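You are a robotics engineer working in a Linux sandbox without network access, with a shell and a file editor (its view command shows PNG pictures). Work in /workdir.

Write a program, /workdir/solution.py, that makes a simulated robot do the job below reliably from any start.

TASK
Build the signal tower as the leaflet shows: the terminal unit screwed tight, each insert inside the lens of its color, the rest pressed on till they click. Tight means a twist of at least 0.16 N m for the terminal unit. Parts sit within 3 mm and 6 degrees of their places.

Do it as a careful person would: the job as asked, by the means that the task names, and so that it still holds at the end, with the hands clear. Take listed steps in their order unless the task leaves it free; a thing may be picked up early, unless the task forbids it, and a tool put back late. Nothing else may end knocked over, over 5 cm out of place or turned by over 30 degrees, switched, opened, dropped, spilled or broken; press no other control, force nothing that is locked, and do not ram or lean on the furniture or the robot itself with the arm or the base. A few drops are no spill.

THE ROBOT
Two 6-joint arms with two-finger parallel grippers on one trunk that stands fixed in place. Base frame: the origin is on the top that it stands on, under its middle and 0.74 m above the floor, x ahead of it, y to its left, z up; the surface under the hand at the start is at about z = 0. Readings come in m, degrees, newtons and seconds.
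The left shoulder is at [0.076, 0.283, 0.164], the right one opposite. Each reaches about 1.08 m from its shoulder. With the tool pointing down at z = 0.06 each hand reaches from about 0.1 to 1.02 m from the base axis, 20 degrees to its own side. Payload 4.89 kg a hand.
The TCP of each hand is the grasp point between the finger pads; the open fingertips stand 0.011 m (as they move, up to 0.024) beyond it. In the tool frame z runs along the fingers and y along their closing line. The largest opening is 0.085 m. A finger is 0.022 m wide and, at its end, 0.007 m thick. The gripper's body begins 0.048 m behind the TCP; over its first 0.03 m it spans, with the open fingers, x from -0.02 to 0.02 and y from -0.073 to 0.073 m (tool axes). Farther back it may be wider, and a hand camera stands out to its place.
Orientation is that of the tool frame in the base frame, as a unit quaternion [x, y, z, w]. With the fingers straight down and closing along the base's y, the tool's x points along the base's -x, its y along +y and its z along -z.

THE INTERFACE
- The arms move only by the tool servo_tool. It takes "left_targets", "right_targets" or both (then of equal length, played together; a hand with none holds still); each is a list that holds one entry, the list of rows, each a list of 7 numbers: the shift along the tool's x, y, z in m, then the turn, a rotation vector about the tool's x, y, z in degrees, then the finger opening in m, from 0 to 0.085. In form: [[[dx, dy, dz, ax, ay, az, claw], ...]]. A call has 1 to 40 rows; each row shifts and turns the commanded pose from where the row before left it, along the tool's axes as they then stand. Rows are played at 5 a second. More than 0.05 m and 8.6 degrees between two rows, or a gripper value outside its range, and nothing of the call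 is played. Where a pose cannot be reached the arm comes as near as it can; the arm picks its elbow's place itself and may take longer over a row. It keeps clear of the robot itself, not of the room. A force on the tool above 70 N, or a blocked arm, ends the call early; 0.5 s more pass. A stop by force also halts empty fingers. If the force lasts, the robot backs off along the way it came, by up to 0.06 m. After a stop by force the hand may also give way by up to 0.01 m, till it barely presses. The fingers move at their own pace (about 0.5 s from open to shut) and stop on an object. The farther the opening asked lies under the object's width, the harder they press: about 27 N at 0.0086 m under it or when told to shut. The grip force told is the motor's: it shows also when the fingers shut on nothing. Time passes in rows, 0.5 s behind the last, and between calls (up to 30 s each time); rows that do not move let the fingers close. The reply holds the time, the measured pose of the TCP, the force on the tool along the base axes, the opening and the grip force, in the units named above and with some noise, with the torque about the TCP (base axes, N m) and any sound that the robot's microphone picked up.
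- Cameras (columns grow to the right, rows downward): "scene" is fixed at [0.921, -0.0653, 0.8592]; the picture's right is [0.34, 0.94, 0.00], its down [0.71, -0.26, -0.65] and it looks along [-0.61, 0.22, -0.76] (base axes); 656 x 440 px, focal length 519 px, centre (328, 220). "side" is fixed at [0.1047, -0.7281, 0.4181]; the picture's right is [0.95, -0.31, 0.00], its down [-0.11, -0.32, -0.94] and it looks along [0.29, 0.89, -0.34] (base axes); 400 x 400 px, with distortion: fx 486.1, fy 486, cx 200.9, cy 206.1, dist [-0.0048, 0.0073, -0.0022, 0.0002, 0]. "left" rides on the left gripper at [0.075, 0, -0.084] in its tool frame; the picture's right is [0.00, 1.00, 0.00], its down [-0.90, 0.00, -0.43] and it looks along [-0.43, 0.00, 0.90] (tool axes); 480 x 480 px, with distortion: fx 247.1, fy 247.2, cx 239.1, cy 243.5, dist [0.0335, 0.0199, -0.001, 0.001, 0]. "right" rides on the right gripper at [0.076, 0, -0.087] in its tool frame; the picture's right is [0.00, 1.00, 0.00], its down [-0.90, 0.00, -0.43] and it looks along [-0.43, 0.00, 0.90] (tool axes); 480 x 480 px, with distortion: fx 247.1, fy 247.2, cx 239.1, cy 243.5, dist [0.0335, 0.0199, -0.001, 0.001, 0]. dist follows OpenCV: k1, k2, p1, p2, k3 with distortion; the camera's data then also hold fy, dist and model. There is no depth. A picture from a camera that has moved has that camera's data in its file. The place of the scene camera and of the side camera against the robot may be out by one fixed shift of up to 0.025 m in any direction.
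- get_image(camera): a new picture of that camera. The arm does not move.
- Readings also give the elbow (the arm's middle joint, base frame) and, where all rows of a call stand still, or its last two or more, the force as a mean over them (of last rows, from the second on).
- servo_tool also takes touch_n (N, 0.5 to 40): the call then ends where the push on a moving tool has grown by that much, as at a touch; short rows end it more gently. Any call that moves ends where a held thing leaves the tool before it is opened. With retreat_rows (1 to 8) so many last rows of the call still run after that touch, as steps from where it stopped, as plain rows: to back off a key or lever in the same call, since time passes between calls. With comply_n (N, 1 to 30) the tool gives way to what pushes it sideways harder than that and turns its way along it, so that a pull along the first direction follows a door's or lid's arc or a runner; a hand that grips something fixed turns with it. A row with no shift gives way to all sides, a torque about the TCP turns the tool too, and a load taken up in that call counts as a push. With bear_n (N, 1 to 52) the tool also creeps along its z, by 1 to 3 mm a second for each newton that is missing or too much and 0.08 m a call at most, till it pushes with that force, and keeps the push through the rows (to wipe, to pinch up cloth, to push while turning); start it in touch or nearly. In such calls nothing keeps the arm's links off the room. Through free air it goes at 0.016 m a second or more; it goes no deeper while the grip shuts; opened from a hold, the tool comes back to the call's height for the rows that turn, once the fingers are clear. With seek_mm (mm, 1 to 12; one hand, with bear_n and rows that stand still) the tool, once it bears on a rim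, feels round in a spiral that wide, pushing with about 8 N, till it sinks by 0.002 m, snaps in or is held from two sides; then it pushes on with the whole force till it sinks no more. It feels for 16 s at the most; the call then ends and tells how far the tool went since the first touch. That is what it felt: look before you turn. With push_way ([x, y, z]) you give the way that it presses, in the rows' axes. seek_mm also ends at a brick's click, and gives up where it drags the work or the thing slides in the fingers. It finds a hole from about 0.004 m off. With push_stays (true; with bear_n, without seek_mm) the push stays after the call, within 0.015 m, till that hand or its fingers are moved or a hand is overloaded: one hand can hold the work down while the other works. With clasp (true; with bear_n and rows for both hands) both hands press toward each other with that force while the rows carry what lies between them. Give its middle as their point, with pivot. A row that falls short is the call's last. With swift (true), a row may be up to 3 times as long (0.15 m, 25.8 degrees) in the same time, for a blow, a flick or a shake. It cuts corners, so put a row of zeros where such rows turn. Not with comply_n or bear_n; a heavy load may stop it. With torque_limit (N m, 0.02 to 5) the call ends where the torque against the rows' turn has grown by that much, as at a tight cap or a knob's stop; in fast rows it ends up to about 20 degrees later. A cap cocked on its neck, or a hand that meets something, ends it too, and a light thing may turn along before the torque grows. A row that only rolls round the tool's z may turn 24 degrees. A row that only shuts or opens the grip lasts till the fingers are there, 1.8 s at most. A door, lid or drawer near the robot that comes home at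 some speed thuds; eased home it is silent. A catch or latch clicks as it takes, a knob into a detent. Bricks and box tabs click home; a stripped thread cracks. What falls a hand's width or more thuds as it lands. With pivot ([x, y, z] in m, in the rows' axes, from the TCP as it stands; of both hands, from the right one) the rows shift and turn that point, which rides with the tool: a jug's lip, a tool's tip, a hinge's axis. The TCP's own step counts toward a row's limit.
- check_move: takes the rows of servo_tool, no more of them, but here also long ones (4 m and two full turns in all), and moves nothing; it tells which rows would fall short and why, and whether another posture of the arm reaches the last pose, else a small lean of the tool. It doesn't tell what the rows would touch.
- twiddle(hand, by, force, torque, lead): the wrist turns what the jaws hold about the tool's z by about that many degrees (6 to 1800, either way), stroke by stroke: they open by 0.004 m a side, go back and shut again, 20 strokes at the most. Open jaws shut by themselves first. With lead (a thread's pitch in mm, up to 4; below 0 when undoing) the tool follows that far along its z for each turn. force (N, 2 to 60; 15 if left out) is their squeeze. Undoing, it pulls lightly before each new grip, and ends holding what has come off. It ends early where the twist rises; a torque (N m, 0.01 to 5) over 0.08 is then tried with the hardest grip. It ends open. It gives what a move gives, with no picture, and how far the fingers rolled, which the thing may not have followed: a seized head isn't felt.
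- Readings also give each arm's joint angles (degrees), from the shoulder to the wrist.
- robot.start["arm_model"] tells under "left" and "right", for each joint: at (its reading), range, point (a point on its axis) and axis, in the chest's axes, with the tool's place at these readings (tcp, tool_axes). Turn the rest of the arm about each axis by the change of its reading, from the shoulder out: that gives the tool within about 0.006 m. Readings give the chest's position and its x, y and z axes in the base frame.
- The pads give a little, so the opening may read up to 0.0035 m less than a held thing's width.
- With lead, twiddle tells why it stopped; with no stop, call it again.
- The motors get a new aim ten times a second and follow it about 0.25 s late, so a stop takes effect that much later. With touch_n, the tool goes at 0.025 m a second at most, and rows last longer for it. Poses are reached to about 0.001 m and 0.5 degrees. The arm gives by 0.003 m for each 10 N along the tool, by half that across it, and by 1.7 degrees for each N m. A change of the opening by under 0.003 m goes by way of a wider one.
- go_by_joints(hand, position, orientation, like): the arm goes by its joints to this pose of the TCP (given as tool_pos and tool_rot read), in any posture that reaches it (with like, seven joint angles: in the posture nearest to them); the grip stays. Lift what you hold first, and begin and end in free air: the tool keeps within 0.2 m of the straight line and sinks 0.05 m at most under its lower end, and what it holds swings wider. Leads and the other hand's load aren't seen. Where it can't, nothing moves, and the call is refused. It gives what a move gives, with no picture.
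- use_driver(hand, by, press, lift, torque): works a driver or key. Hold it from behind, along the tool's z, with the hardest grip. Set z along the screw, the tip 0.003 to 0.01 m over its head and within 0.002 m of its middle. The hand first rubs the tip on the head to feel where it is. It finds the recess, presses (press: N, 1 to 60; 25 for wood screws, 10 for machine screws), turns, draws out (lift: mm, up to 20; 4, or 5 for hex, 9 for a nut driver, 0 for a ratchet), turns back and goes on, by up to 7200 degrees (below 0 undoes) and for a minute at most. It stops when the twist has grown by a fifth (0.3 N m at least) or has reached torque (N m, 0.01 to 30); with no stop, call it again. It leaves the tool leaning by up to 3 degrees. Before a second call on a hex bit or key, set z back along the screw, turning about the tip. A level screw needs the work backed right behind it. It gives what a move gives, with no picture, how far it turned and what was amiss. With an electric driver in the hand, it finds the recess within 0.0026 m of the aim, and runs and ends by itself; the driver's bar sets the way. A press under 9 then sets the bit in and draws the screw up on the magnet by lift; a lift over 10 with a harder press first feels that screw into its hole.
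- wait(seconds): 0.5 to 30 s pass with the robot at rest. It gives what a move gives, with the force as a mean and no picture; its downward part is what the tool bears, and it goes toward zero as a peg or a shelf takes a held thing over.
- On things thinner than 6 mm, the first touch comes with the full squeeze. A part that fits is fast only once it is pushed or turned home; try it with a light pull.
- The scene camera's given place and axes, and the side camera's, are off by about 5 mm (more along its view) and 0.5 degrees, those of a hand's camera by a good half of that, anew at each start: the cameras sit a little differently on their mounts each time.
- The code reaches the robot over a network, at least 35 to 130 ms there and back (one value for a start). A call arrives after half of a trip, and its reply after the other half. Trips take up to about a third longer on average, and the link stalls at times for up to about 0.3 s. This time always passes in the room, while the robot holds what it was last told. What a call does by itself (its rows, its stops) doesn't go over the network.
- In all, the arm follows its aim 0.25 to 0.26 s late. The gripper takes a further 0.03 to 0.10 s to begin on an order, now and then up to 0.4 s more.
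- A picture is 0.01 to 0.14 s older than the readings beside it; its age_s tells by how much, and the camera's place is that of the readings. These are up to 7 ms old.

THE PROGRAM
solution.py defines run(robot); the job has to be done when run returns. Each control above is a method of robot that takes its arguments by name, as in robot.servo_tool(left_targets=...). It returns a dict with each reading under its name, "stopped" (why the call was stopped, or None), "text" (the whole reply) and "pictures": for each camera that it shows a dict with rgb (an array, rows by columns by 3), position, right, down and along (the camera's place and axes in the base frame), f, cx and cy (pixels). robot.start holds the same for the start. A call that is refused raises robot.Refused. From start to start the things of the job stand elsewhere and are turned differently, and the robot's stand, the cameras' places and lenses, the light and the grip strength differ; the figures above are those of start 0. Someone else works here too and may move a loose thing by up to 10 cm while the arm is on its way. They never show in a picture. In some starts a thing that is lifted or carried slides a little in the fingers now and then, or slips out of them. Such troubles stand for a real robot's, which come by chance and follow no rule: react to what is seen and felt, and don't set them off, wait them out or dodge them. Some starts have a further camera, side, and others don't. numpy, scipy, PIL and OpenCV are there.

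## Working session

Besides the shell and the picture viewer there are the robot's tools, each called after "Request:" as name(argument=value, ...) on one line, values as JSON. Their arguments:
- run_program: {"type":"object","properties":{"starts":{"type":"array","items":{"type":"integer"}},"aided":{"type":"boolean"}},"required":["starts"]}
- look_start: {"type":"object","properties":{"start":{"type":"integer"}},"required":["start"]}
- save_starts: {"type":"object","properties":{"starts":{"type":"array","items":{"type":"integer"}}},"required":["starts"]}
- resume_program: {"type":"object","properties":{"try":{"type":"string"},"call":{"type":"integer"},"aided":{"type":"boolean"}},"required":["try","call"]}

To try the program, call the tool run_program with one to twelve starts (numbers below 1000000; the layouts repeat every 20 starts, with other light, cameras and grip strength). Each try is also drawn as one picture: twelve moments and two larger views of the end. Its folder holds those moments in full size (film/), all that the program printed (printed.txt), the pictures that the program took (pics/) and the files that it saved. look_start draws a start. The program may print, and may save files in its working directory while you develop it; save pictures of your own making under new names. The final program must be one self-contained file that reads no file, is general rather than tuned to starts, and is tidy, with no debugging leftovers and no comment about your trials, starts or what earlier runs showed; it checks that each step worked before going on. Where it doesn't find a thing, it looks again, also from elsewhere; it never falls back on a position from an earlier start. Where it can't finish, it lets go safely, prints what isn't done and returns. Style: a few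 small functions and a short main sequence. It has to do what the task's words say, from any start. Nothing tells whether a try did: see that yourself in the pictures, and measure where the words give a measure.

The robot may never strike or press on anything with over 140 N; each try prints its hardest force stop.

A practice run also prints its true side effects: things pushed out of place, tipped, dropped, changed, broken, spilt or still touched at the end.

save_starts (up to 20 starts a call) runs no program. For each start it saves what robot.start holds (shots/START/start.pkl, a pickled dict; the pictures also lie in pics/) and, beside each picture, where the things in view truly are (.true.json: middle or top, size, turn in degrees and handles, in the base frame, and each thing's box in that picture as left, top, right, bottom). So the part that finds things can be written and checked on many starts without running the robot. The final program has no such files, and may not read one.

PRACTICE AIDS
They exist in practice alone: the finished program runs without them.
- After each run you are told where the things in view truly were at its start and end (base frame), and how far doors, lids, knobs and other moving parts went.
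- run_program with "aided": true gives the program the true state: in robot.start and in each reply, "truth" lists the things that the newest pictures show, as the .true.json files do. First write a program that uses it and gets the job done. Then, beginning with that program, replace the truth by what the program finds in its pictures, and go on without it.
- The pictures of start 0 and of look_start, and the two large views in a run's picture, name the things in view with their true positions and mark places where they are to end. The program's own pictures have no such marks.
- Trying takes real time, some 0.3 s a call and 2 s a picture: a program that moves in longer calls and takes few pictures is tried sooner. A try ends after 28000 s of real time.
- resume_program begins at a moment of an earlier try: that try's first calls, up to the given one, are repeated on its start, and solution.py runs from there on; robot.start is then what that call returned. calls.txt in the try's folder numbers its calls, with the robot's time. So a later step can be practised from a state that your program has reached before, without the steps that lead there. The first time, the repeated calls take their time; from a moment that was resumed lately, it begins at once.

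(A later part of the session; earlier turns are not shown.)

Request:
run_program(starts=[0,1,2,3,4,5,6,7,8,9], aided=true)

```text
start 0: the program ran to its end; ended at 476 s after 269 calls; force stops 0; side effects: none; picture: runs/015_start0/film.png
truly, at the start (base frame, m): led insert middle [0.435, 0.139, 0.016], turned 86.0 degrees; led insert middle [0.392, 0.283, 0.016], turned -23.0 degrees; led insert middle [0.345, 0.268, 0.016], turned -13.0 degrees; terminal unit middle [0.137, 0.122, 0.022], turned -35.0 degrees; lens module middle [0.434, -0.265, 0.026], turned -169.0 degrees; lens module middle [0.338, -0.165, 0.026], turned 75.0 degrees; lens module middle [0.412, 0.212, 0.026], turned 38.0 degrees; buzzer middle [0.265, 0.322, 0.019], turned -108.0 degrees; top cap middle [0.323, 0.027, 0.01], turned -7.0 degrees; leaflet middle [0.569, 0.498, 0.133], turned -78.0 degrees; lamp stand middle [0.38, 0.44, 0.006], turned -90.0 degrees
truly, at the end (base frame, m): led insert middle [0.31, 0.15, 0.082], turned 100.0 degrees; led insert middle [0.31, 0.15, 0.126], turned -23.0 degrees; led insert middle [0.31, 0.149, 0.17], turned -12.0 degrees; terminal unit middle [0.31, 0.15, 0.052], turned -17.0 degrees; lens module middle [0.31, 0.15, 0.092], turned -112.0 degrees; lens module middle [0.31, 0.15, 0.136], turned 104.0 degrees; lens module middle [0.31, 0.15, 0.18], turned 39.0 degrees; buzzer middle [0.31, 0.15, 0.217], turned -123.0 degrees; top cap middle [0.31, 0.15, 0.238], turned 8.0 degrees
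: 3.5} [309.3, 149.5, 188.1] F [-0.7, 0.0, 0.6] w 0.0188 ["stopped in row 12 (right hand): the force on the tool changed by as much as was asked; the commanded pose now lies on the row's line, as far along as "]
[204 t=382] === BUILD red lens right
[204 t=382] hover red lens right
[206 t=385]   hover -> right [ 0.4104  0.2116  0.0357 75.      0.    ]
[207 t=385]   fine red lens [412.2, 212.4, 25.5] err [0.2, 0.4, -0.5] moved [1.8, 0.7, 0.0, 0.0, 0.0] q 0.85
[210 t=390] servo_tool {'touch_n': 5} [412.1, 211.9, 35.7] F [0.1, 0.4, -0.1] w 0.0771 []
[220 t=403] servo_tool {'touch_n': 17} [309.9, 149.5, 189.8] F [-0.2, 1.0, 14.5] w 0.0529 ['heard: snap']
[221 t=405] top red lens right
[224 t=411] servo_tool {'touch_n': 15} [309.4, 150.8, 229.0] F [-0.1, -0.4, 1.6] w 0.0 ["stopped in row 15 (right hand): the force on the tool changed by as much as was asked; the commanded pose now lies on the row's line, as far along as "]
[225 t=412]   top -> right 0.0
[225 t=412] === BUILD buzzer right
[225 t=412] hover buzzer right
[227 t=415]   hover -> right [  0.2664   0.3227   0.0278  60.     -15.    ]
[228 t=415]   fine buzzer [264.8, 320.4, 18.5] err [-0.2, -1.6, -0.5] moved [0.1, 0.8, 0.0, 0.0, 0.0] q 0.90
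[231 t=420] servo_tool {'touch_n': 5} [267.1, 324.3, 29.2] F [-0.9, -0.4, 0.5] w 0.0773 []
[241 t=433] servo_tool {'touch_n': 17} [311.4, 152.5, 225.9] F [-1.5, -2.5, 15.2] w 0.0525 ['heard: snap']
[242 t=434] top buzzer right
[245 t=440] servo_tool {'touch_n': 15} [309.7, 150.3, 259.3] F [0.3, 0.1, 1.7] w 0.0001 ["stopped in row 15 (right hand): the force on the tool changed by as much as was asked; the commanded pose now lies on the row's line, as far along as "]
[246 t=441]   top -> right 0.0003
[246 t=441] === BUILD top cap right
[246 t=441] hover top cap right
[248 t=444]   hover -> right [ 0.3223  0.0289  0.0237 45.      0.    ]
[249 t=444]   fine top cap [322.4, 26.5, 10.0] err [-0.6, -0.5, 0.0] moved [0.1, -2.4, 0.0, 0.0, 0.0] q 0.94
[252 t=449] servo_tool {'touch_n': 5} [322.7, 24.7, 24.8] F [1.0, 0.4, 0.0] w 0.0774 []
[262 t=463] servo_tool {'touch_n': 17} [309.1, 149.0, 251.9] F [0.9, -0.4, 12.5] w 0.0537 ['heard: snap']
[263 t=464] top top cap right
[266 t=470] servo_tool {'touch_n': 15} [309.8, 150.5, 272.0] F [0.6, -0.3, 1.0] w 0.0001 ["stopped in row 15 (right hand): the force on the tool changed by as much as was asked; the commanded pose now lies on the row's line, as far along as "]
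[267 t=471]   top -> right 0.0
The signal tower is built.
cpu 60.8

start 1: the program ran to its end; ended at 559 s after 344 calls; force stops 0; side effects: none; picture: runs/015_start1/film.png
truly, at the start (base frame, m): led insert middle [0.262, -0.115, 0.016], turned -2.0 degrees; led insert middle [0.019, 0.251, 0.016], turned 77.0 degrees; terminal unit middle [0.307, 0.091, 0.022], turned 112.0 degrees; lens module middle [0.174, -0.097, 0.026], turned -168.0 degrees; lens module middle [0.307, -0.17, 0.026], turned -4.0 degrees; lens module middle [0.216, -0.406, 0.026], turned 8.0 degrees; buzzer middle [0.138, 0.154, 0.019], turned -29.0 degrees; top cap middle [0.496, -0.172, 0.01], turned -175.0 degrees; leaflet middle [0.478, 0.32, 0.133], turned -90.0 degrees; lamp stand middle [0.33, 0.29, 0.006], turned -90.0 degrees
truly, at the end (base frame, m): led insert middle [0.26, 0.0, 0.082], turned -2.0 degrees; led insert middle [0.26, 0.0, 0.17], turned 49.0 degrees; terminal unit middle [0.26, 0.0, 0.052], turned 100.0 degrees; lens module middle [0.26, 0.0, 0.092], turned -168.0 degrees; lens module middle [0.26, 0.0, 0.136], turned 26.0 degrees; lens module middle [0.26, 0.0, 0.18], turned 114.0 degrees; buzzer middle [0.26, 0.0, 0.217], turned -30.0 degrees; top cap middle [0.26, 0.0, 0.238], turned -175.0 degrees; leaflet middle [0.478, 0.32, 0.133], turned -90.0 degrees; lamp stand middle [0.33, 0.29, 0.006], turned -90.0 degrees
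  0.2239  -0.4046   0.0384   0.     -30.    ]
[279 t=454]   fine red lens [215.6, -405.8, 25.5] err [-0.4, 0.2, -0.5] moved [-1.5, -1.2, 0.0, 0.0, 0.0] q 0.90
[282 t=459] servo_tool {'touch_n': 5} [223.6, -404.2, 38.4] F [0.5, -0.3, -0.2] w 0.0771 []
[292 t=474] servo_tool {'touch_n': 17} [258.3, 7.8, 192.1] F [-0.7, -3.6, 13.6] w 0.053 ['heard: snap']
[293 t=475] top red lens right
[296 t=482] servo_tool {'touch_n': 15} [259.6, 1.3, 229.2] F [0.2, 0.0, 0.3] w 0.0002 ["stopped in row 15 (right hand): the force on the tool changed by as much as was asked; the commanded pose now lies on the row's line, as far along as "]
[297 t=482]   top -> right 0.0002
[297 t=482] === BUILD buzzer right
[297 t=482] hover buzzer right
[302 t=501]   hover -> left [  0.1388   0.1524   0.0257 315.       0.    ]
[303 t=501]   fine buzzer [137.7, 155.4, 18.5] err [-0.3, 1.4, -0.5] moved [-1.0, 3.0, 0.0, 0.0, 0.0] q 0.78
[306 t=506] servo_tool {'touch_n': 5} [136.6, 156.8, 27.8] F [0.0, -0.4, -0.2] w 0.0772 []
[316 t=520] servo_tool {'touch_n': 17} [260.0, -0.6, 224.4] F [-1.3, 2.1, 0.6] w 0.0536 ['heard: snap', "stopped in row 12 (left hand): the force on the tool changed by as much as was asked; the commanded pose now lies on the row's line, as far along as t"]
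[317 t=521] top buzzer left
[320 t=527] servo_tool {'touch_n': 15} [260.0, 1.5, 259.2] F [0.0, 0.2, 0.7] w 0.0001 ["stopped in row 16 (left hand): the force on the tool changed by as much as was asked; the commanded pose now lies on the row's line, as far along as t"]
[321 t=528]   top -> left 0.0002
[321 t=528] === BUILD top cap left
[321 t=528] hover top cap left
[323 t=531]   hover -> left [  0.4943  -0.1699   0.0237 315.       0.    ]
[324 t=531]   fine top cap [495.6, -170.9, 10.0] err [-0.4, 1.1, 0.0] moved [1.3, -1.1, 0.0, 0.0, 0.0] q 0.91
[327 t=536] servo_tool {'touch_n': 5} [494.7, -170.1, 21.7] F [-0.4, -0.4, 0.4] w 0.0771 []
[337 t=549] servo_tool {'touch_n': 17} [260.0, 0.8, 252.6] F [-0.1, 1.0, 0.5] w 0.0536 ['heard: snap', "stopped in row 13 (left hand): the force on the tool changed by as much as was asked; the commanded pose now lies on the row's line, as far along as t"]
[338 t=550] top top cap left
[341 t=555] servo_tool {'touch_n': 15} [260.8, -0.5, 272.0] F [0.3, -0.2, 1.6] w 0.0002 ["stopped in row 16 (left hand): the force on the tool changed by as much as was asked; the commanded pose now lies on the row's line, as far along as t"]
[342 t=556]   top -> left 0.0
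The signal tower is built.
cpu 65.7

start 2: the program ran to its end; ended at 556 s after 288 calls; force stops 0; side effects: none; picture: runs/015_start2/film.png
truly, at the start (base frame, m): led insert middle [0.412, 0.259, 0.016], turned 92.0 degrees; led insert middle [0.229, 0.345, 0.016], turned -141.0 degrees; led insert middle [0.248, 0.048, 0.016], turned -134.0 degrees; terminal unit middle [0.389, -0.01, 0.022], turned 57.0 degrees; lens module middle [0.399, -0.314, 0.026], turned -89.0 degrees; lens module middle [0.158, -0.124, 0.026], turned -55.0 degrees; lens module middle [0.163, -0.229, 0.026], turned 68.0 degrees; buzzer middle [0.067, 0.225, 0.019], turned 80.0 degrees; top cap middle [0.316, -0.269, 0.01], turned -89.0 degrees; leaflet middle [0.582, 0.124, 0.133], turned -96.0 degrees
truly, at the end (base frame, m): led insert middle [0.26, -0.05, 0.082], turned 76.0 degrees; led insert middle [0.26, -0.05, 0.126], turned -171.0 degrees; led insert middle [0.26, -0.05, 0.17], turned -149.0 degrees; terminal unit middle [0.26, -0.05, 0.052], turned 28.0 degrees; lens module middle [0.26, -0.05, 0.092], turned -44.0 degrees; lens module middle [0.26, -0.05, 0.136], turned -55.0 degrees; lens module middle [0.26, -0.05, 0.18], turned 83.0 degrees; buzzer middle [0.26, -0.05, 0.217], turned 50.0 degrees; top cap middle [0.261, -0.05, 0.238], turned -44.0 degrees

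[216 t=415] hover red lens right
[221 t=440]   hover -> left [  0.1633  -0.2298   0.0357 285.       0.    ]
[222 t=440]   fine red lens [163.0, -229.3, 25.5] err [-0.0, -0.3, -0.5] moved [-0.4, 0.5, 0.0, 0.0, 0.0] q 0.84
[225 t=444] servo_tool {'touch_n': 5} [161.8, -230.3, 35.6] F [-0.5, 0.0, 0.1] w 0.0773 []
[235 t=457] servo_tool {'touch_n': 17} [260.5, -50.9, 189.7] F [-1.1, 2.6, 13.9] w 0.0531 ['heard: snap']
[236 t=459] top red lens left
[239 t=464] servo_tool {'touch_n': 15} [259.7, -50.4, 229.1] F [-0.3, 0.5, 1.4] w 0.0 ["stopped in row 16 (left hand): the force on the tool changed by as much as was asked; the commanded pose now lies on the row's line, as far along as t"]
[240 t=465]   top -> left 0.0001
[240 t=465] === BUILD buzzer left
[240 t=465] hover buzzer left
[246 t=494]   hover -> right [ 0.0696  0.2246  0.0257 75.      0.    ]
[247 t=494]   fine buzzer [67.2, 225.2, 18.5] err [0.2, 0.2, -0.5] moved [-2.4, 0.5, 0.0, 0.0, 0.0] q 0.83
[250 t=500] servo_tool {'touch_n': 5} [67.4, 225.8, 26.4] F [-0.4, -0.3, 0.0] w 0.0771 []
[260 t=513] servo_tool {'touch_n': 17} [260.4, -49.1, 224.8] F [-0.9, -1.4, 9.2] w 0.0535 ['heard: snap']
[261 t=514] top buzzer right
[264 t=520] servo_tool {'touch_n': 15} [260.7, -49.4, 258.9] F [-0.2, -0.2, 2.2] w 0.0001 ["stopped in row 14 (right hand): the force on the tool changed by as much as was asked; the commanded pose now lies on the row's line, as far along as "]
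[265 t=521]   top -> right -0.0001
[265 t=521] === BUILD top cap right
[265 t=521] hover top cap right
[267 t=525]   hover -> right [ 0.316  -0.268   0.0237  0.      0.    ]
[268 t=525]   fine top cap [315.7, -268.5, 10.0] err [-0.3, 0.5, 0.0] moved [-0.3, -0.5, 0.0, 0.0, 0.0] q 0.93
[271 t=530] servo_tool {'touch_n': 5} [316.5, -268.0, 24.9] F [0.9, -0.3, -0.2] w 0.077 []
[281 t=545] servo_tool {'touch_n': 17} [260.1, -50.1, 252.0] F [-1.3, 0.2, 1.1] w 0.0542 ['heard: snap', "stopped in row 12 (right hand): the force on the tool changed by as much as was asked; the commanded pose now lies on the row's line, as far along as "]
[282 t=546] servo_tool {} [261.4, -50.8, 251.8] F [-0.4, 0.4, 0.7] w 0.0776 ['heard: pop']
[282 t=546] top top cap right
[285 t=552] servo_tool {'touch_n': 15} [260.3, -48.9, 272.0] F [-0.6, -0.3, 1.2] w 0.0 ["stopped in row 15 (right hand): the force on the tool changed by as much as was asked; the commanded pose now lies on the row's line, as far along as "]
[286 t=553]   top -> right 0.0
The signal tower is built.
cpu 61.7

start 3: the program ran to its end; ended at 477 s after 281 calls; force stops 0; side effects: none; picture: runs/015_start3/film.png
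truly, at the start (base frame, m): led insert middle [0.324, 0.145, 0.016], turned -176.0 degrees; led insert middle [0.226, -0.024, 0.016], turned 20.0 degrees; led insert middle [0.435, -0.024, 0.016], turned 9.0 degrees; terminal unit middle [0.352, -0.152, 0.022], turned -8.0 degrees; lens module middle [0.476, -0.188, 0.026], turned 46.0 degrees; lens module middle [0.439, -0.395, 0.026], turned -172.0 degrees; lens module middle [0.364, 0.076, 0.026], turned 2.0 degrees; buzzer middle [0.181, 0.233, 0.019], turned 32.0 degrees; top cap middle [0.074, -0.194, 0.01], turned -178.0 degrees; leaflet middle [0.609, 0.286, 0.133], turned -92.0 degrees; lamp stand middle [0.38, 0.24, 0.006], turned -90.0 degrees
truly, at the end (base frame, m): led insert middle [0.31, -0.05, 0.082], turned 169.0 degrees; led insert middle [0.31, -0.05, 0.126], turned 5.0 degrees; led insert middle [0.31, -0.05, 0.17], turned 9.0 degrees; terminal unit middle [0.31, -0.05, 0.052], turned 24.0 degrees; lens module middle [0.31, -0.05, 0.092], turned 77.0 degrees; lens module middle [0.31, -0.05, 0.136], turned -112.0 degrees; lens module middle [0.31, -0.05, 0.18], turned 2.0 degrees; buzzer middle [0.31, -0.05, 0.217], turned 2.0 degrees; top cap middle [0.311, -0.05, 0.238], turned 166.0 degrees
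[311.1, -49.4, 188.2] F [-0.1, 0.4, -0.2] w 0.0188 ["stopped in row 11 (right hand): the force on the tool changed by as much as was asked; the commanded pose now lies on the row's line, as far along as "]
[216 t=386] === BUILD red lens right
[216 t=386] hover red lens right
[218 t=389]   hover -> right [ 0.3636  0.0743  0.0357 30.      0.    ]
[219 t=389]   fine red lens [365.2, 75.8, 25.5] err [1.2, -0.2, -0.5] moved [1.7, 1.5, 0.0, 0.0, 0.0] q 0.85
[222 t=394] servo_tool {'touch_n': 5} [364.9, 74.5, 36.4] F [0.8, -0.5, 0.0] w 0.0774 []
[232 t=406] servo_tool {'touch_n': 17} [310.5, -49.2, 189.5] F [-0.1, -3.6, 13.6] w 0.0536 ['heard: snap']
[233 t=407] top red lens right
[236 t=412] servo_tool {'touch_n': 15} [309.4, -49.4, 229.1] F [0.8, 0.0, 0.9] w 0.0 ["stopped in row 14 (right hand): the force on the tool changed by as much as was asked; the commanded pose now lies on the row's line, as far along as "]
[237 t=413]   top -> right 0.0001
[237 t=413] === BUILD buzzer right
[237 t=413] hover buzzer right
[239 t=417]   hover -> right [ 0.1808  0.2324  0.0257 75.      0.    ]
[240 t=417]   fine buzzer [180.7, 231.9, 18.5] err [-0.3, -1.1, -0.5] moved [-0.1, -0.5, 0.0, 0.0, 0.0] q 0.80
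[243 t=422] servo_tool {'touch_n': 5} [178.7, 233.1, 28.2] F [0.5, -0.3, 0.6] w 0.0774 []
[253 t=435] servo_tool {'touch_n': 17} [309.8, -50.3, 223.4] F [-3.4, -2.1, 13.5] w 0.0542 ['heard: snap']
[254 t=437] top buzzer right
[257 t=442] servo_tool {'touch_n': 15} [309.7, -50.5, 259.0] F [-0.4, -0.4, 1.3] w 0.0 ["stopped in row 14 (right hand): the force on the tool changed by as much as was asked; the commanded pose now lies on the row's line, as far along as "]
[258 t=443]   top -> right 0.0
[258 t=443] === BUILD top cap right
[258 t=443] hover top cap right
[260 t=447]   hover -> right [  0.078   -0.192    0.0258  45.     -15.    ]
[261 t=447]   fine top cap [74.4, -195.1, 10.0] err [0.4, -1.1, 0.0] moved [-1.1, -0.5, 0.0, 0.0, 0.0] q 0.98
[264 t=452] servo_tool {'touch_n': 5} [76.3, -191.4, 24.0] F [0.0, -0.4, -0.7] w 0.0769 []
[274 t=466] servo_tool {'touch_n': 17} [314.2, -47.6, 252.7] F [-2.3, -0.9, 14.9] w 0.0529 ['heard: snap']
[275 t=468] top top cap right
[278 t=473] servo_tool {'touch_n': 15} [311.3, -49.5, 272.1] F [0.1, -0.2, 1.4] w 0.0002 ["stopped in row 16 (right hand): the force on the tool changed by as much as was asked; the commanded pose now lies on the row's line, as far along as "]
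[279 t=474]   top -> right 0.0001
The signal tower is built.
cpu 58.2

start 4: the program ran to its end; ended at 525 s after 284 calls; force stops 0; side effects: none; picture: runs/015_start4/film.png
truly, at the start (base frame, m): led insert middle [0.236, 0.052, 0.016], turned -176.0 degrees; led insert middle [0.431, 0.243, 0.016], turned 96.0 degrees; led insert middle [0.253, 0.226, 0.016], turned 95.0 degrees; terminal unit middle [0.35, 0.072, 0.022], turned -14.0 degrees; lens module middle [0.3, -0.3, 0.026], turned -170.0 degrees; lens module middle [0.187, -0.099, 0.026], turned 38.0 degrees; lens module middle [0.366, -0.185, 0.026], turned 2.0 degrees; buzzer middle [0.15, 0.144, 0.019], turned -89.0 degrees; top cap middle [0.466, -0.225, 0.01], turned 113.0 degrees; leaflet middle [0.584, 0.199, 0.133], turned -86.0 degrees; lamp stand middle [0.38, 0.24, 0.006], turned -90.0 degrees
truly, at the end (base frame, m): led insert middle [0.31, -0.05, 0.082], turned 169.0 degrees; led insert middle [0.31, -0.05, 0.126], turned 97.0 degrees; led insert middle [0.31, -0.05, 0.17], turned 64.0 degrees; terminal unit middle [0.31, -0.05, 0.052], turned -57.0 degrees; lens module middle [0.31, -0.05, 0.092], turned -124.0 degrees; lens module middle [0.31, -0.05, 0.136], turned 37.0 degrees; lens module middle [0.31, -0.05, 0.18], turned 17.0 degrees; buzzer middle [0.31, -0.05, 0.217], turned -88.0 degrees; top cap middle [0.31, -0.05, 0.238], turned 114.0 degrees; lamp stand middle [0.38, 0.24, 0.006], turned -90.0 degrees
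commanded pose now lies on the row's line, as far along as "]
[216 t=414] === BUILD red lens right
[216 t=414] hover red lens right
[218 t=417]   hover -> right [ 0.3658 -0.1842  0.0357 15.      0.    ]
[219 t=417]   fine red lens [366.4, -184.9, 25.5] err [0.4, 0.1, -0.5] moved [0.6, -0.7, 0.0, 0.0, 0.0] q 0.83
[222 t=422] servo_tool {'touch_n': 5} [367.4, -184.4, 35.4] F [0.6, 0.2, -0.3] w 0.0774 []
[232 t=436] servo_tool {'touch_n': 17} [310.5, -49.8, 189.9] F [0.3, -0.3, 0.7] w 0.0531 ['heard: snap', "stopped in row 12 (right hand): the force on the tool changed by as much as was asked; the commanded pose now lies on the row's line, as far along as "]
[233 t=437] top red lens right
[236 t=443] servo_tool {'touch_n': 15} [309.9, -49.0, 229.1] F [1.0, -0.4, 0.5] w 0.0 ["stopped in row 16 (right hand): the force on the tool changed by as much as was asked; the commanded pose now lies on the row's line, as far along as "]
[237 t=444]   top -> right 0.0001
[237 t=444] === BUILD buzzer right
[237 t=444] hover buzzer right
[242 t=463]   hover -> left [  0.1506   0.1439   0.0257 315.       0.    ]
[243 t=463]   fine buzzer [149.9, 144.1, 18.5] err [-0.1, 0.1, -0.5] moved [-0.7, 0.2, 0.0, 0.0, 0.0] q 0.77
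[246 t=468] servo_tool {'touch_n': 5} [150.7, 143.4, 26.1] F [0.2, -1.0, 0.7] w 0.0772 []
[256 t=483] servo_tool {'touch_n': 17} [309.7, -50.4, 224.4] F [2.3, -0.2, 13.8] w 0.0542 ['heard: snap']
[257 t=484] top buzzer left
[260 t=490] servo_tool {'touch_n': 15} [310.3, -49.1, 259.1] F [0.3, 0.0, 2.1] w 0.0 ["stopped in row 15 (left hand): the force on the tool changed by as much as was asked; the commanded pose now lies on the row's line, as far along as t"]
[261 t=491]   top -> left 0.0001
[261 t=491] === BUILD top cap left
[261 t=491] hover top cap left
[263 t=494]   hover -> left [  0.4646  -0.2236   0.0237 315.       0.    ]
[264 t=494]   fine top cap [466.3, -224.7, 10.0] err [0.3, 0.3, 0.0] moved [1.7, -1.1, 0.0, 0.0, 0.0] q 0.92
[267 t=499] servo_tool {'touch_n': 5} [465.0, -224.4, 23.0] F [0.7, -0.1, -0.7] w 0.077 []
[277 t=512] servo_tool {'touch_n': 17} [310.8, -50.2, 252.4] F [-2.8, -0.6, 14.3] w 0.0535 ['heard: snap']
[278 t=514] top top cap left
[281 t=520] servo_tool {'touch_n': 15} [310.5, -51.1, 272.0] F [0.7, 0.4, 1.4] w 0.0 ["stopped in row 16 (left hand): the force on the tool changed by as much as was asked; the commanded pose now lies on the row's line, as far along as t"]
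[282 t=521]   top -> left 0.0
The signal tower is built.
cpu 59.4

start 5: the program ran to its end; ended at 655 s after 376 calls; force stops 0; side effects: none; picture: runs/015_start5/film.png
truly, at the start (base frame, m): led insert middle [0.229, 0.103, 0.016], turned 45.0 degrees; led insert middle [0.191, 0.339, 0.016], turned -136.0 degrees; led insert middle [0.224, 0.419, 0.016], turned 34.0 degrees; terminal unit middle [0.154, 0.215, 0.022], turned -113.0 degrees; lens module middle [0.356, -0.31, 0.026], turned -148.0 degrees; lens module middle [0.057, -0.097, 0.026], turned 153.0 degrees; lens module middle [0.284, -0.146, 0.026], turned -70.0 degrees; buzzer middle [0.111, 0.032, 0.019], turned 76.0 degrees; top cap middle [0.136, -0.31, 0.01], turned -107.0 degrees; leaflet middle [0.539, 0.169, 0.133], turned -81.0 degrees
truly, at the end (base frame, m): led insert middle [0.21, 0.0, 0.082], turned 45.0 degrees; led insert middle [0.211, 0.0, 0.126], turned 162.0 degrees; led insert middle [0.21, 0.0, 0.17], turned -75.0 degrees; terminal unit middle [0.21, 0.0, 0.052], turned -50.0 degrees; lens module middle [0.21, 0.0, 0.092], turned -87.0 degrees; lens module middle [0.21, 0.0, 0.136], turned 135.0 degrees; lens module middle [0.21, 0.001, 0.18], turned -71.0 degrees; buzzer middle [0.21, 0.001, 0.217], turned 123.0 degrees; top cap middle [0.21, 0.001, 0.238], turned -62.0 degrees
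 'hardest press of base, trunk or arm so far: 78 N', 'stops so far: 1']
[362 t=634] servo_tool {} [137.4, -304.1, 101.3] F [0.3, 0.2, -1.0] w 0.0539 ['head pan, tilt: [0.2, 69.2]', 'hardest press of base, trunk or arm so far: 78 N', 'stops so far: 1']
[364 t=637] servo_tool {} [228.8, -27.3, 332.0] F [-0.4, -0.2, -0.1] w 0.0539 ['head pan, tilt: [0.2, 69.2]', 'hardest press of base, trunk or arm so far: 78 N', 'stops so far: 1']
[366 t=638] servo_tool {} [207.4, 5.6, 328.4] F [-0.6, 0.2, -1.5] w 0.0539 ['head pan, tilt: [0.2, 69.2]', 'hardest press of base, trunk or arm so far: 78 N', 'stops so far: 1']
[367 t=639] servo_tool {} [207.7, 4.7, 290.4] F [0.1, -0.5, -0.5] w 0.0539 ['head pan, tilt: [0.2, 69.2]', 'hardest press of base, trunk or arm so far: 78 N', 'stops so far: 1']
[368 t=640] servo_tool {} [207.0, 6.0, 273.2] F [0.5, -0.5, -0.4] w 0.0539 ['head pan, tilt: [0.2, 69.2]', 'hardest press of base, trunk or arm so far: 78 N', 'stops so far: 1']
[369 t=643] servo_tool {'touch_n': 17} [206.9, 7.2, 255.8] F [-1.4, -3.8, 15.8] w 0.0539 ['head pan, tilt: [0.2, 69.2]', 'heard: snap', 'hardest press of base, trunk or arm so far: 78 N', 'stops so far: 1']
[370 t=644] servo_tool {} [206.9, 7.2, 255.8] F [0.2, 0.0, -0.2] w 0.077 ['head pan, tilt: [0.2, 69.2]', 'hardest press of base, trunk or arm so far: 78 N', 'stops so far: 1']
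[370 t=644] top top cap right
[371 t=645] servo_tool {} [206.5, 9.3, 299.6] F [-0.2, -0.2, 0.6] w 0.077 ['head pan, tilt: [0.2, 69.2]', 'hardest press of base, trunk or arm so far: 78 N', 'stops so far: 1']
[372 t=647] servo_tool {} [211.0, -0.7, 292.3] F [-0.9, 0.4, -0.5] w 0.0 ['head pan, tilt: [0.2, 69.2]', 'hardest press of base, trunk or arm so far: 78 N', 'stops so far: 1']
[373 t=651] servo_tool {'touch_n': 15} [210.2, -0.4, 272.2] F [-0.1, 0.1, 0.2] w 0.0 ['head pan, tilt: [0.2, 69.2]', 'hardest press of base, trunk or arm so far: 78 N', 'stops so far: 1', "stopped in row 15 (right hand): the force on the tool changed by as much as was asked; the commanded pose now lies on the row's line, as far along as "]
[374 t=652] servo_tool {} [211.3, 0.6, 301.3] F [0.7, -0.2, 0.1] w 0.0 ['head pan, tilt: [0.2, 69.2]', 'hardest press of base, trunk or arm so far: 78 N', 'stops so far: 1']
[374 t=652]   top -> right 0.0002
The signal tower is built.
[376 t=655] servo_tool {} [300.5, -350.0, 419.0] F [0.2, -0.7, -0.8] w 0.0853 ['head pan, tilt: [0.2, 69.2]', 'hardest press of base, trunk or arm so far: 78 N', 'stops so far: 1']
cpu 83.5

start 6: the program ran to its end; ended at 579 s after 354 calls; force stops 0; side effects: none; picture: runs/015_start6/film.png
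truly, at the start (base frame, m): led insert middle [0.088, 0.197, 0.016], turned 100.0 degrees; led insert middle [0.195, 0.13, 0.016], turned -62.0 degrees; led insert middle [0.366, 0.07, 0.016], turned -111.0 degrees; terminal unit middle [0.269, -0.051, 0.022], turned -93.0 degrees; lens module middle [0.168, -0.016, 0.026], turned 72.0 degrees; lens module middle [0.347, -0.2, 0.026], turned 43.0 degrees; lens module middle [0.427, -0.033, 0.026], turned 166.0 degrees; buzzer middle [0.253, 0.263, 0.019], turned 109.0 degrees; top cap middle [0.167, -0.111, 0.01], turned 71.0 degrees; leaflet middle [0.571, 0.334, 0.133], turned -74.0 degrees; lamp stand middle [0.33, 0.34, 0.006], turned -90.0 degrees
truly, at the end (base frame, m): led insert middle [0.26, 0.05, 0.082], turned 69.0 degrees; led insert middle [0.26, 0.05, 0.126], turned -78.0 degrees; led insert middle [0.261, 0.05, 0.17], turned -81.0 degrees; terminal unit middle [0.26, 0.05, 0.052], turned -118.0 degrees; lens module middle [0.26, 0.05, 0.092], turned 72.0 degrees; lens module middle [0.26, 0.05, 0.136], turned 74.0 degrees; lens module middle [0.26, 0.05, 0.18], turned -178.0 degrees; buzzer middle [0.26, 0.05, 0.217], turned 94.0 degrees; top cap middle [0.26, 0.05, 0.238], turned 71.0 degrees
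 [260.6, 50.4, 188.1] F [0.1, -0.4, 1.0] w 0.0189 ["stopped in row 11 (right hand): the force on the tool changed by as much as was asked; the commanded pose now lies on the row's line, as far along as "]
[289 t=487] === BUILD red lens right
[289 t=487] hover red lens right
[291 t=491]   hover -> right [ 0.4257 -0.0325  0.0357 30.      0.    ]
[292 t=491]   fine red lens [426.4, -32.5, 25.5] err [-0.6, 0.5, -0.5] moved [0.7, -0.0, 0.0, 0.0, 0.0] q 0.85
[295 t=496] servo_tool {'touch_n': 5} [426.3, -33.1, 37.0] F [-0.4, 0.7, -0.5] w 0.0774 []
[305 t=507] servo_tool {'touch_n': 17} [261.0, 50.7, 189.9] F [-2.1, -1.6, 11.6] w 0.054 ['heard: snap']
[306 t=509] top red lens right
[309 t=515] servo_tool {'touch_n': 15} [259.6, 50.6, 228.9] F [-0.9, -0.1, 0.0] w 0.0 ["stopped in row 16 (right hand): the force on the tool changed by as much as was asked; the commanded pose now lies on the row's line, as far along as "]
[310 t=516]   top -> right -0.0001
[310 t=516] === BUILD buzzer right
[310 t=516] hover buzzer right
[312 t=519]   hover -> right [  0.2552   0.2621   0.0278  45.     -15.    ]
[313 t=519]   fine buzzer [252.1, 262.0, 18.5] err [-0.9, -1.0, -0.5] moved [-0.6, 2.4, 0.0, 0.0, 0.0] q 0.89
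[316 t=524] servo_tool {'touch_n': 5} [253.8, 264.4, 26.3] F [0.3, 0.0, -0.6] w 0.0769 []
[326 t=537] servo_tool {'touch_n': 17} [263.7, 51.9, 226.5] F [-2.5, -2.1, 13.6] w 0.0542 ['heard: snap']
[327 t=538] top buzzer right
[330 t=544] servo_tool {'touch_n': 15} [260.9, 49.9, 259.3] F [-0.6, -0.7, -0.3] w 0.0001 ["stopped in row 15 (right hand): the force on the tool changed by as much as was asked; the commanded pose now lies on the row's line, as far along as "]
[331 t=545]   top -> right 0.0003
[331 t=545] === BUILD top cap right
[331 t=545] hover top cap right
[333 t=548]   hover -> right [ 0.1684 -0.1095  0.0237 45.      0.    ]
[334 t=548]   fine top cap [166.8, -111.3, 10.0] err [-0.2, -0.3, 0.0] moved [-1.6, -1.8, 0.0, 0.0, 0.0] q 0.94
[337 t=554] servo_tool {'touch_n': 5} [166.6, -112.7, 24.1] F [0.6, 0.2, -1.3] w 0.0766 []
[347 t=567] servo_tool {'touch_n': 17} [260.7, 50.4, 251.8] F [-2.6, -2.2, 14.8] w 0.054 ['heard: snap']
[348 t=568] top top cap right
[351 t=574] servo_tool {'touch_n': 15} [259.3, 51.0, 272.0] F [-1.2, 0.7, 1.4] w 0.0 ["stopped in row 16 (right hand): the force on the tool changed by as much as was asked; the commanded pose now lies on the row's line, as far along as "]
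[352 t=575]   top -> right 0.0
The signal tower is built.
cpu 67.4

start 7: the program ran to its end; ended at 587 s after 355 calls; force stops 0; side effects: none; picture: runs/015_start7/film.png
truly, at the start (base frame, m): led insert middle [0.264, 0.149, 0.016], turned 69.0 degrees; led insert middle [0.179, 0.335, 0.016], turned 35.0 degrees; led insert middle [0.31, 0.181, 0.016], turned 137.0 degrees; terminal unit middle [0.437, 0.007, 0.022], turned 88.0 degrees; lens module middle [0.358, -0.147, 0.026], turned -42.0 degrees; lens module middle [0.164, -0.026, 0.026], turned 62.0 degrees; lens module middle [0.277, -0.311, 0.026], turned 37.0 degrees; buzzer middle [0.466, 0.133, 0.019], turned -106.0 degrees; top cap middle [0.461, -0.073, 0.01], turned -114.0 degrees; leaflet middle [0.66, 0.309, 0.133], turned -93.0 degrees; lamp stand middle [0.38, 0.34, 0.006], turned -90.0 degrees
truly, at the end (base frame, m): led insert middle [0.31, 0.049, 0.082], turned 56.0 degrees; led insert middle [0.31, 0.05, 0.126], turned -26.0 degrees; led insert middle [0.311, 0.05, 0.17], turned 121.0 degrees; terminal unit middle [0.31, 0.05, 0.052], turned 105.0 degrees; lens module middle [0.31, 0.05, 0.092], turned -28.0 degrees; lens module middle [0.31, 0.05, 0.136], turned 78.0 degrees; lens module middle [0.31, 0.05, 0.18], turned 69.0 degrees; buzzer middle [0.31, 0.05, 0.217], turned -120.0 degrees; top cap middle [0.31, 0.05, 0.238], turned -99.0 degrees
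e commanded pose now lies on the row's line, as far along as t"]
[286 t=480] === BUILD red lens left
[286 t=480] hover red lens left
[288 t=484]   hover -> left [  0.2772  -0.31     0.0357 300.       0.    ]
[289 t=484]   fine red lens [277.1, -310.5, 25.5] err [0.1, 0.5, -0.5] moved [-0.1, -0.5, 0.0, 0.0, 0.0] q 0.85
[292 t=488] servo_tool {'touch_n': 5} [278.0, -311.1, 35.9] F [-0.6, 0.0, -0.1] w 0.0772 []
[302 t=501] servo_tool {'touch_n': 17} [310.7, 49.9, 188.9] F [-2.9, 1.3, 14.7] w 0.053 ['heard: snap']
[303 t=503] top red lens left
[306 t=509] servo_tool {'touch_n': 15} [310.1, 49.4, 229.0] F [-0.4, 0.0, 1.4] w 0.0001 ["stopped in row 15 (left hand): the force on the tool changed by as much as was asked; the commanded pose now lies on the row's line, as far along as t"]
[307 t=510]   top -> left 0.0
[307 t=510] === BUILD buzzer left
[307 t=510] hover buzzer left
[309 t=513]   hover -> left [  0.4636   0.1321   0.0257 345.       0.    ]
[310 t=513]   fine buzzer [465.4, 133.5, 18.5] err [-0.6, 0.5, -0.5] moved [1.8, 1.4, 0.0, 0.0, 0.0] q 0.78
[313 t=518] servo_tool {'touch_n': 5} [466.0, 133.7, 25.7] F [0.2, -0.2, -0.1] w 0.0771 []
[323 t=531] servo_tool {'touch_n': 17} [309.5, 49.7, 224.2] F [0.0, -0.4, 0.6] w 0.054 ['heard: snap', "stopped in row 12 (left hand): the force on the tool changed by as much as was asked; the commanded pose now lies on the row's line, as far along as t"]
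[324 t=532] top buzzer left
[327 t=537] servo_tool {'touch_n': 15} [311.0, 49.7, 259.2] F [-0.3, 0.9, 1.2] w 0.0 ["stopped in row 14 (left hand): the force on the tool changed by as much as was asked; the commanded pose now lies on the row's line, as far along as t"]
[328 t=538]   top -> left 0.0002
[328 t=538] === BUILD top cap left
[328 t=538] hover top cap left
[334 t=558]   hover -> right [ 0.4591 -0.0708  0.0237 30.      0.    ]
[335 t=558]   fine top cap [461.1, -72.7, 10.0] err [0.1, 0.3, 0.0] moved [2.0, -1.8, 0.0, 0.0, 0.0] q 0.94
[338 t=563] servo_tool {'touch_n': 5} [462.0, -71.6, 24.0] F [-0.3, 0.0, 0.1] w 0.0769 []
[348 t=576] servo_tool {'touch_n': 17} [311.0, 51.1, 252.1] F [-1.9, -2.3, 13.6] w 0.0536 ['heard: snap']
[349 t=577] top top cap right
[352 t=582] servo_tool {'touch_n': 15} [310.7, 50.9, 272.2] F [-0.5, -0.5, 1.8] w 0.0001 ["stopped in row 14 (right hand): the force on the tool changed by as much as was asked; the commanded pose now lies on the row's line, as far along as "]
[353 t=583]   top -> right 0.0002
The signal tower is built.
cpu 71.7

start 8: the program ran to its end; ended at 698 s after 390 calls; force stops 0; side effects: none; picture: runs/015_start8/film.png
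truly, at the start (base frame, m): led insert middle [0.025, 0.269, 0.016], turned -28.0 degrees; led insert middle [0.172, 0.145, 0.016], turned 29.0 degrees; led insert middle [0.328, 0.082, 0.016], turned -131.0 degrees; terminal unit middle [0.104, -0.101, 0.022], turned -38.0 degrees; lens module middle [0.125, -0.247, 0.026], turned 65.0 degrees; lens module middle [0.449, -0.236, 0.026], turned -11.0 degrees; lens module middle [0.272, -0.138, 0.026], turned 36.0 degrees; buzzer middle [0.316, 0.459, 0.019], turned 132.0 degrees; top cap middle [0.346, -0.43, 0.01], turned 150.0 degrees; leaflet middle [0.552, 0.304, 0.133], turned -80.0 degrees; lamp stand middle [0.33, 0.29, 0.006], turned -90.0 degrees
truly, at the end (base frame, m): led insert middle [0.26, -0.001, 0.082], turned -58.0 degrees; led insert middle [0.26, 0.0, 0.126], turned 34.0 degrees; led insert middle [0.26, 0.0, 0.17], turned -145.0 degrees; terminal unit middle [0.26, 0.0, 0.052], turned 169.0 degrees; lens module middle [0.26, 0.0, 0.092], turned 94.0 degrees; lens module middle [0.26, 0.0, 0.136], turned -10.0 degrees; lens module middle [0.26, 0.0, 0.18], turned 57.0 degrees; buzzer middle [0.26, 0.0, 0.217], turned 121.0 degrees; top cap middle [0.26, 0.0, 0.238], turned -135.0 degrees
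 in row 4 (right hand): the held thing left the tool; the commanded pose is now the measured one']
the red lens slipped out of the fingers; trying again
[316 t=587] SEARCH right
[325 t=598]   find red lens [271.0, -138.0, 25.5] err [0.0, 1.0, -0.5]
[325 t=598] hover red lens right
[327 t=603]   hover -> right [ 0.271  -0.138   0.0357 30.      0.    ]
[328 t=603]   fine red lens [271.3, -138.4, 25.5] err [0.3, 0.6, -0.5] moved [0.3, -0.4, 0.0, 0.0, 0.0] q 0.85
[331 t=608] servo_tool {'touch_n': 5} [273.2, -138.0, 36.0] F [-0.7, 0.5, -1.0] w 0.0773 []
[341 t=621] servo_tool {'touch_n': 17} [260.1, 0.1, 189.1] F [-2.0, -1.6, 14.1] w 0.0531 ['heard: snap']
[342 t=623] top red lens right
[345 t=629] servo_tool {'touch_n': 15} [259.7, 0.5, 229.0] F [-0.7, 0.6, 0.8] w 0.0001 ["stopped in row 15 (right hand): the force on the tool changed by as much as was asked; the commanded pose now lies on the row's line, as far along as "]
[346 t=630]   top -> right 0.0
[346 t=630] === BUILD buzzer right
[346 t=630] hover buzzer right
[348 t=634]   hover -> right [  0.3159   0.4541   0.0278 105.      15.    ]
[349 t=634]   fine buzzer [315.7, 459.2, 18.5] err [-0.3, 0.2, -0.5] moved [0.8, 1.8, 0.0, 0.0, 0.0] q 0.77
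[352 t=639] servo_tool {'touch_n': 5} [316.4, 456.9, 28.9] F [0.7, 0.2, -0.3] w 0.0768 []
[362 t=653] servo_tool {'touch_n': 17} [259.9, -4.6, 226.9] F [0.7, 0.9, 13.7] w 0.0534 ['heard: snap']
[363 t=654] top buzzer right
[366 t=661] servo_tool {'touch_n': 15} [260.1, -0.2, 259.1] F [-0.8, 0.8, 1.0] w 0.0 ["stopped in row 16 (right hand): the force on the tool changed by as much as was asked; the commanded pose now lies on the row's line, as far along as "]
[367 t=662]   top -> right 0.0001
[367 t=662] === BUILD top cap right
[367 t=662] hover top cap right
[369 t=666]   hover -> right [  0.346   -0.429    0.0237 330.       0.    ]
[370 t=666]   fine top cap [345.7, -429.6, 10.0] err [-0.3, 0.4, 0.0] moved [-0.3, -0.6, 0.0, 0.0, 0.0] q 0.93
[373 t=671] servo_tool {'touch_n': 5} [344.4, -430.8, 22.7] F [-0.3, 0.3, -0.7] w 0.0774 []
[383 t=686] servo_tool {'touch_n': 17} [260.0, 1.1, 250.9] F [0.3, 0.6, 11.9] w 0.0538 ['heard: snap']
[384 t=688] top top cap right
[387 t=694] servo_tool {'touch_n': 15} [260.4, 1.6, 272.1] F [0.1, 0.2, 0.7] w 0.0 ["stopped in row 15 (right hand): the force on the tool changed by as much as was asked; the commanded pose now lies on the row's line, as far along as "]
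[388 t=695]   top -> right 0.0001
The signal tower is built.
cpu 73.1

start 9: the program ran to its end; ended at 584 s after 353 calls; force stops 0; side effects: none; picture: runs/015_start9/film.png
truly, at the start (base frame, m): led insert middle [0.307, 0.036, 0.01], turned 10.0 degrees; led insert middle [0.381, 0.2, 0.016], turned 155.0 degrees; led insert middle [0.45, 0.083, 0.016], turned 90.0 degrees; terminal unit middle [0.241, -0.109, 0.022], turned -51.0 degrees; lens module middle [0.299, 0.221, 0.026], turned 6.0 degrees; lens module middle [0.381, -0.065, 0.026], turned -77.0 degrees; lens module middle [0.501, -0.095, 0.026], turned -21.0 degrees; buzzer middle [0.511, 0.139, 0.019], turned 101.0 degrees; top cap middle [0.369, -0.24, 0.01], turned 157.0 degrees; leaflet middle [0.565, 0.412, 0.133], turned -89.0 degrees; lamp stand middle [0.33, 0.39, 0.006], turned -90.0 degrees
truly, at the end (base frame, m): led insert middle [0.26, 0.1, 0.082], turned 111.0 degrees; led insert middle [0.259, 0.1, 0.126], turned 156.0 degrees; led insert middle [0.261, 0.1, 0.17], turned 106.0 degrees; terminal unit middle [0.26, 0.1, 0.052], turned -3.0 degrees; lens module middle [0.26, 0.1, 0.092], turned 5.0 degrees; lens module middle [0.26, 0.1, 0.136], turned -47.0 degrees; lens module middle [0.26, 0.1, 0.18], turned 10.0 degrees; buzzer middle [0.26, 0.1, 0.217], turned 116.0 degrees; top cap middle [0.26, 0.1, 0.238], turned -158.0 degrees
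} [259.8, 100.6, 187.7] F [0.7, -0.7, 0.5] w 0.0189 ["stopped in row 12 (right hand): the force on the tool changed by as much as was asked; the commanded pose now lies on the row's line, as far along as "]
[288 t=487] === BUILD red lens right
[288 t=487] hover red lens right
[290 t=490]   hover -> right [ 0.5015 -0.0938  0.0357 15.      0.    ]
[291 t=490]   fine red lens [501.7, -94.8, 25.5] err [0.7, 0.2, -0.5] moved [0.2, -1.0, 0.0, 0.0, 0.0] q 0.83
[294 t=495] servo_tool {'touch_n': 5} [500.9, -94.1, 36.6] F [0.9, -0.2, -0.2] w 0.0775 []
[304 t=508] servo_tool {'touch_n': 17} [260.8, 101.2, 189.7] F [0.3, -0.9, 12.0] w 0.0532 ['heard: snap']
[305 t=510] top red lens right
[308 t=516] servo_tool {'touch_n': 15} [261.7, 99.9, 228.8] F [1.0, -0.3, 0.9] w 0.0 ["stopped in row 15 (right hand): the force on the tool changed by as much as was asked; the commanded pose now lies on the row's line, as far along as "]
[309 t=517]   top -> right -0.0002
[309 t=517] === BUILD buzzer right
[309 t=517] hover buzzer right
[311 t=521]   hover -> right [  0.5096   0.1403   0.0257 120.       0.    ]
[312 t=521]   fine buzzer [511.6, 138.5, 18.5] err [0.6, -0.5, -0.5] moved [2.0, -1.9, 0.0, 0.0, 0.0] q 0.80
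[315 t=526] servo_tool {'touch_n': 5} [513.0, 138.8, 26.2] F [-1.0, -0.5, -0.1] w 0.077 []
[325 t=540] servo_tool {'touch_n': 17} [260.6, 99.8, 223.3] F [-0.9, -2.1, 7.8] w 0.0534 ['heard: snap']
[326 t=542] top buzzer right
[329 t=548] servo_tool {'touch_n': 15} [260.7, 100.7, 259.3] F [-0.3, 0.5, 1.4] w 0.0 ["stopped in row 16 (right hand): the force on the tool changed by as much as was asked; the commanded pose now lies on the row's line, as far along as "]
[330 t=549]   top -> right 0.0003
[330 t=549] === BUILD top cap right
[330 t=549] hover top cap right
[332 t=553]   hover -> right [ 0.3699 -0.2385  0.0237 15.      0.    ]
[333 t=553]   fine top cap [369.4, -239.7, 10.0] err [0.4, 0.3, 0.0] moved [-0.5, -1.2, 0.0, 0.0, 0.0] q 0.94
[336 t=558] servo_tool {'touch_n': 5} [369.8, -239.2, 23.4] F [0.1, 0.1, -0.3] w 0.0769 []
[346 t=572] servo_tool {'touch_n': 17} [260.0, 100.6, 251.5] F [0.0, -3.2, 11.6] w 0.0534 ['heard: snap']
[347 t=573] top top cap right
[350 t=579] servo_tool {'touch_n': 15} [260.4, 100.0, 272.2] F [-0.7, -0.6, 0.0] w 0.0 ["stopped in row 15 (right hand): the force on the tool changed by as much as was asked; the commanded pose now lies on the row's line, as far along as "]
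[351 t=580]   top -> right 0.0002
The signal tower is built.
cpu 67.1
```

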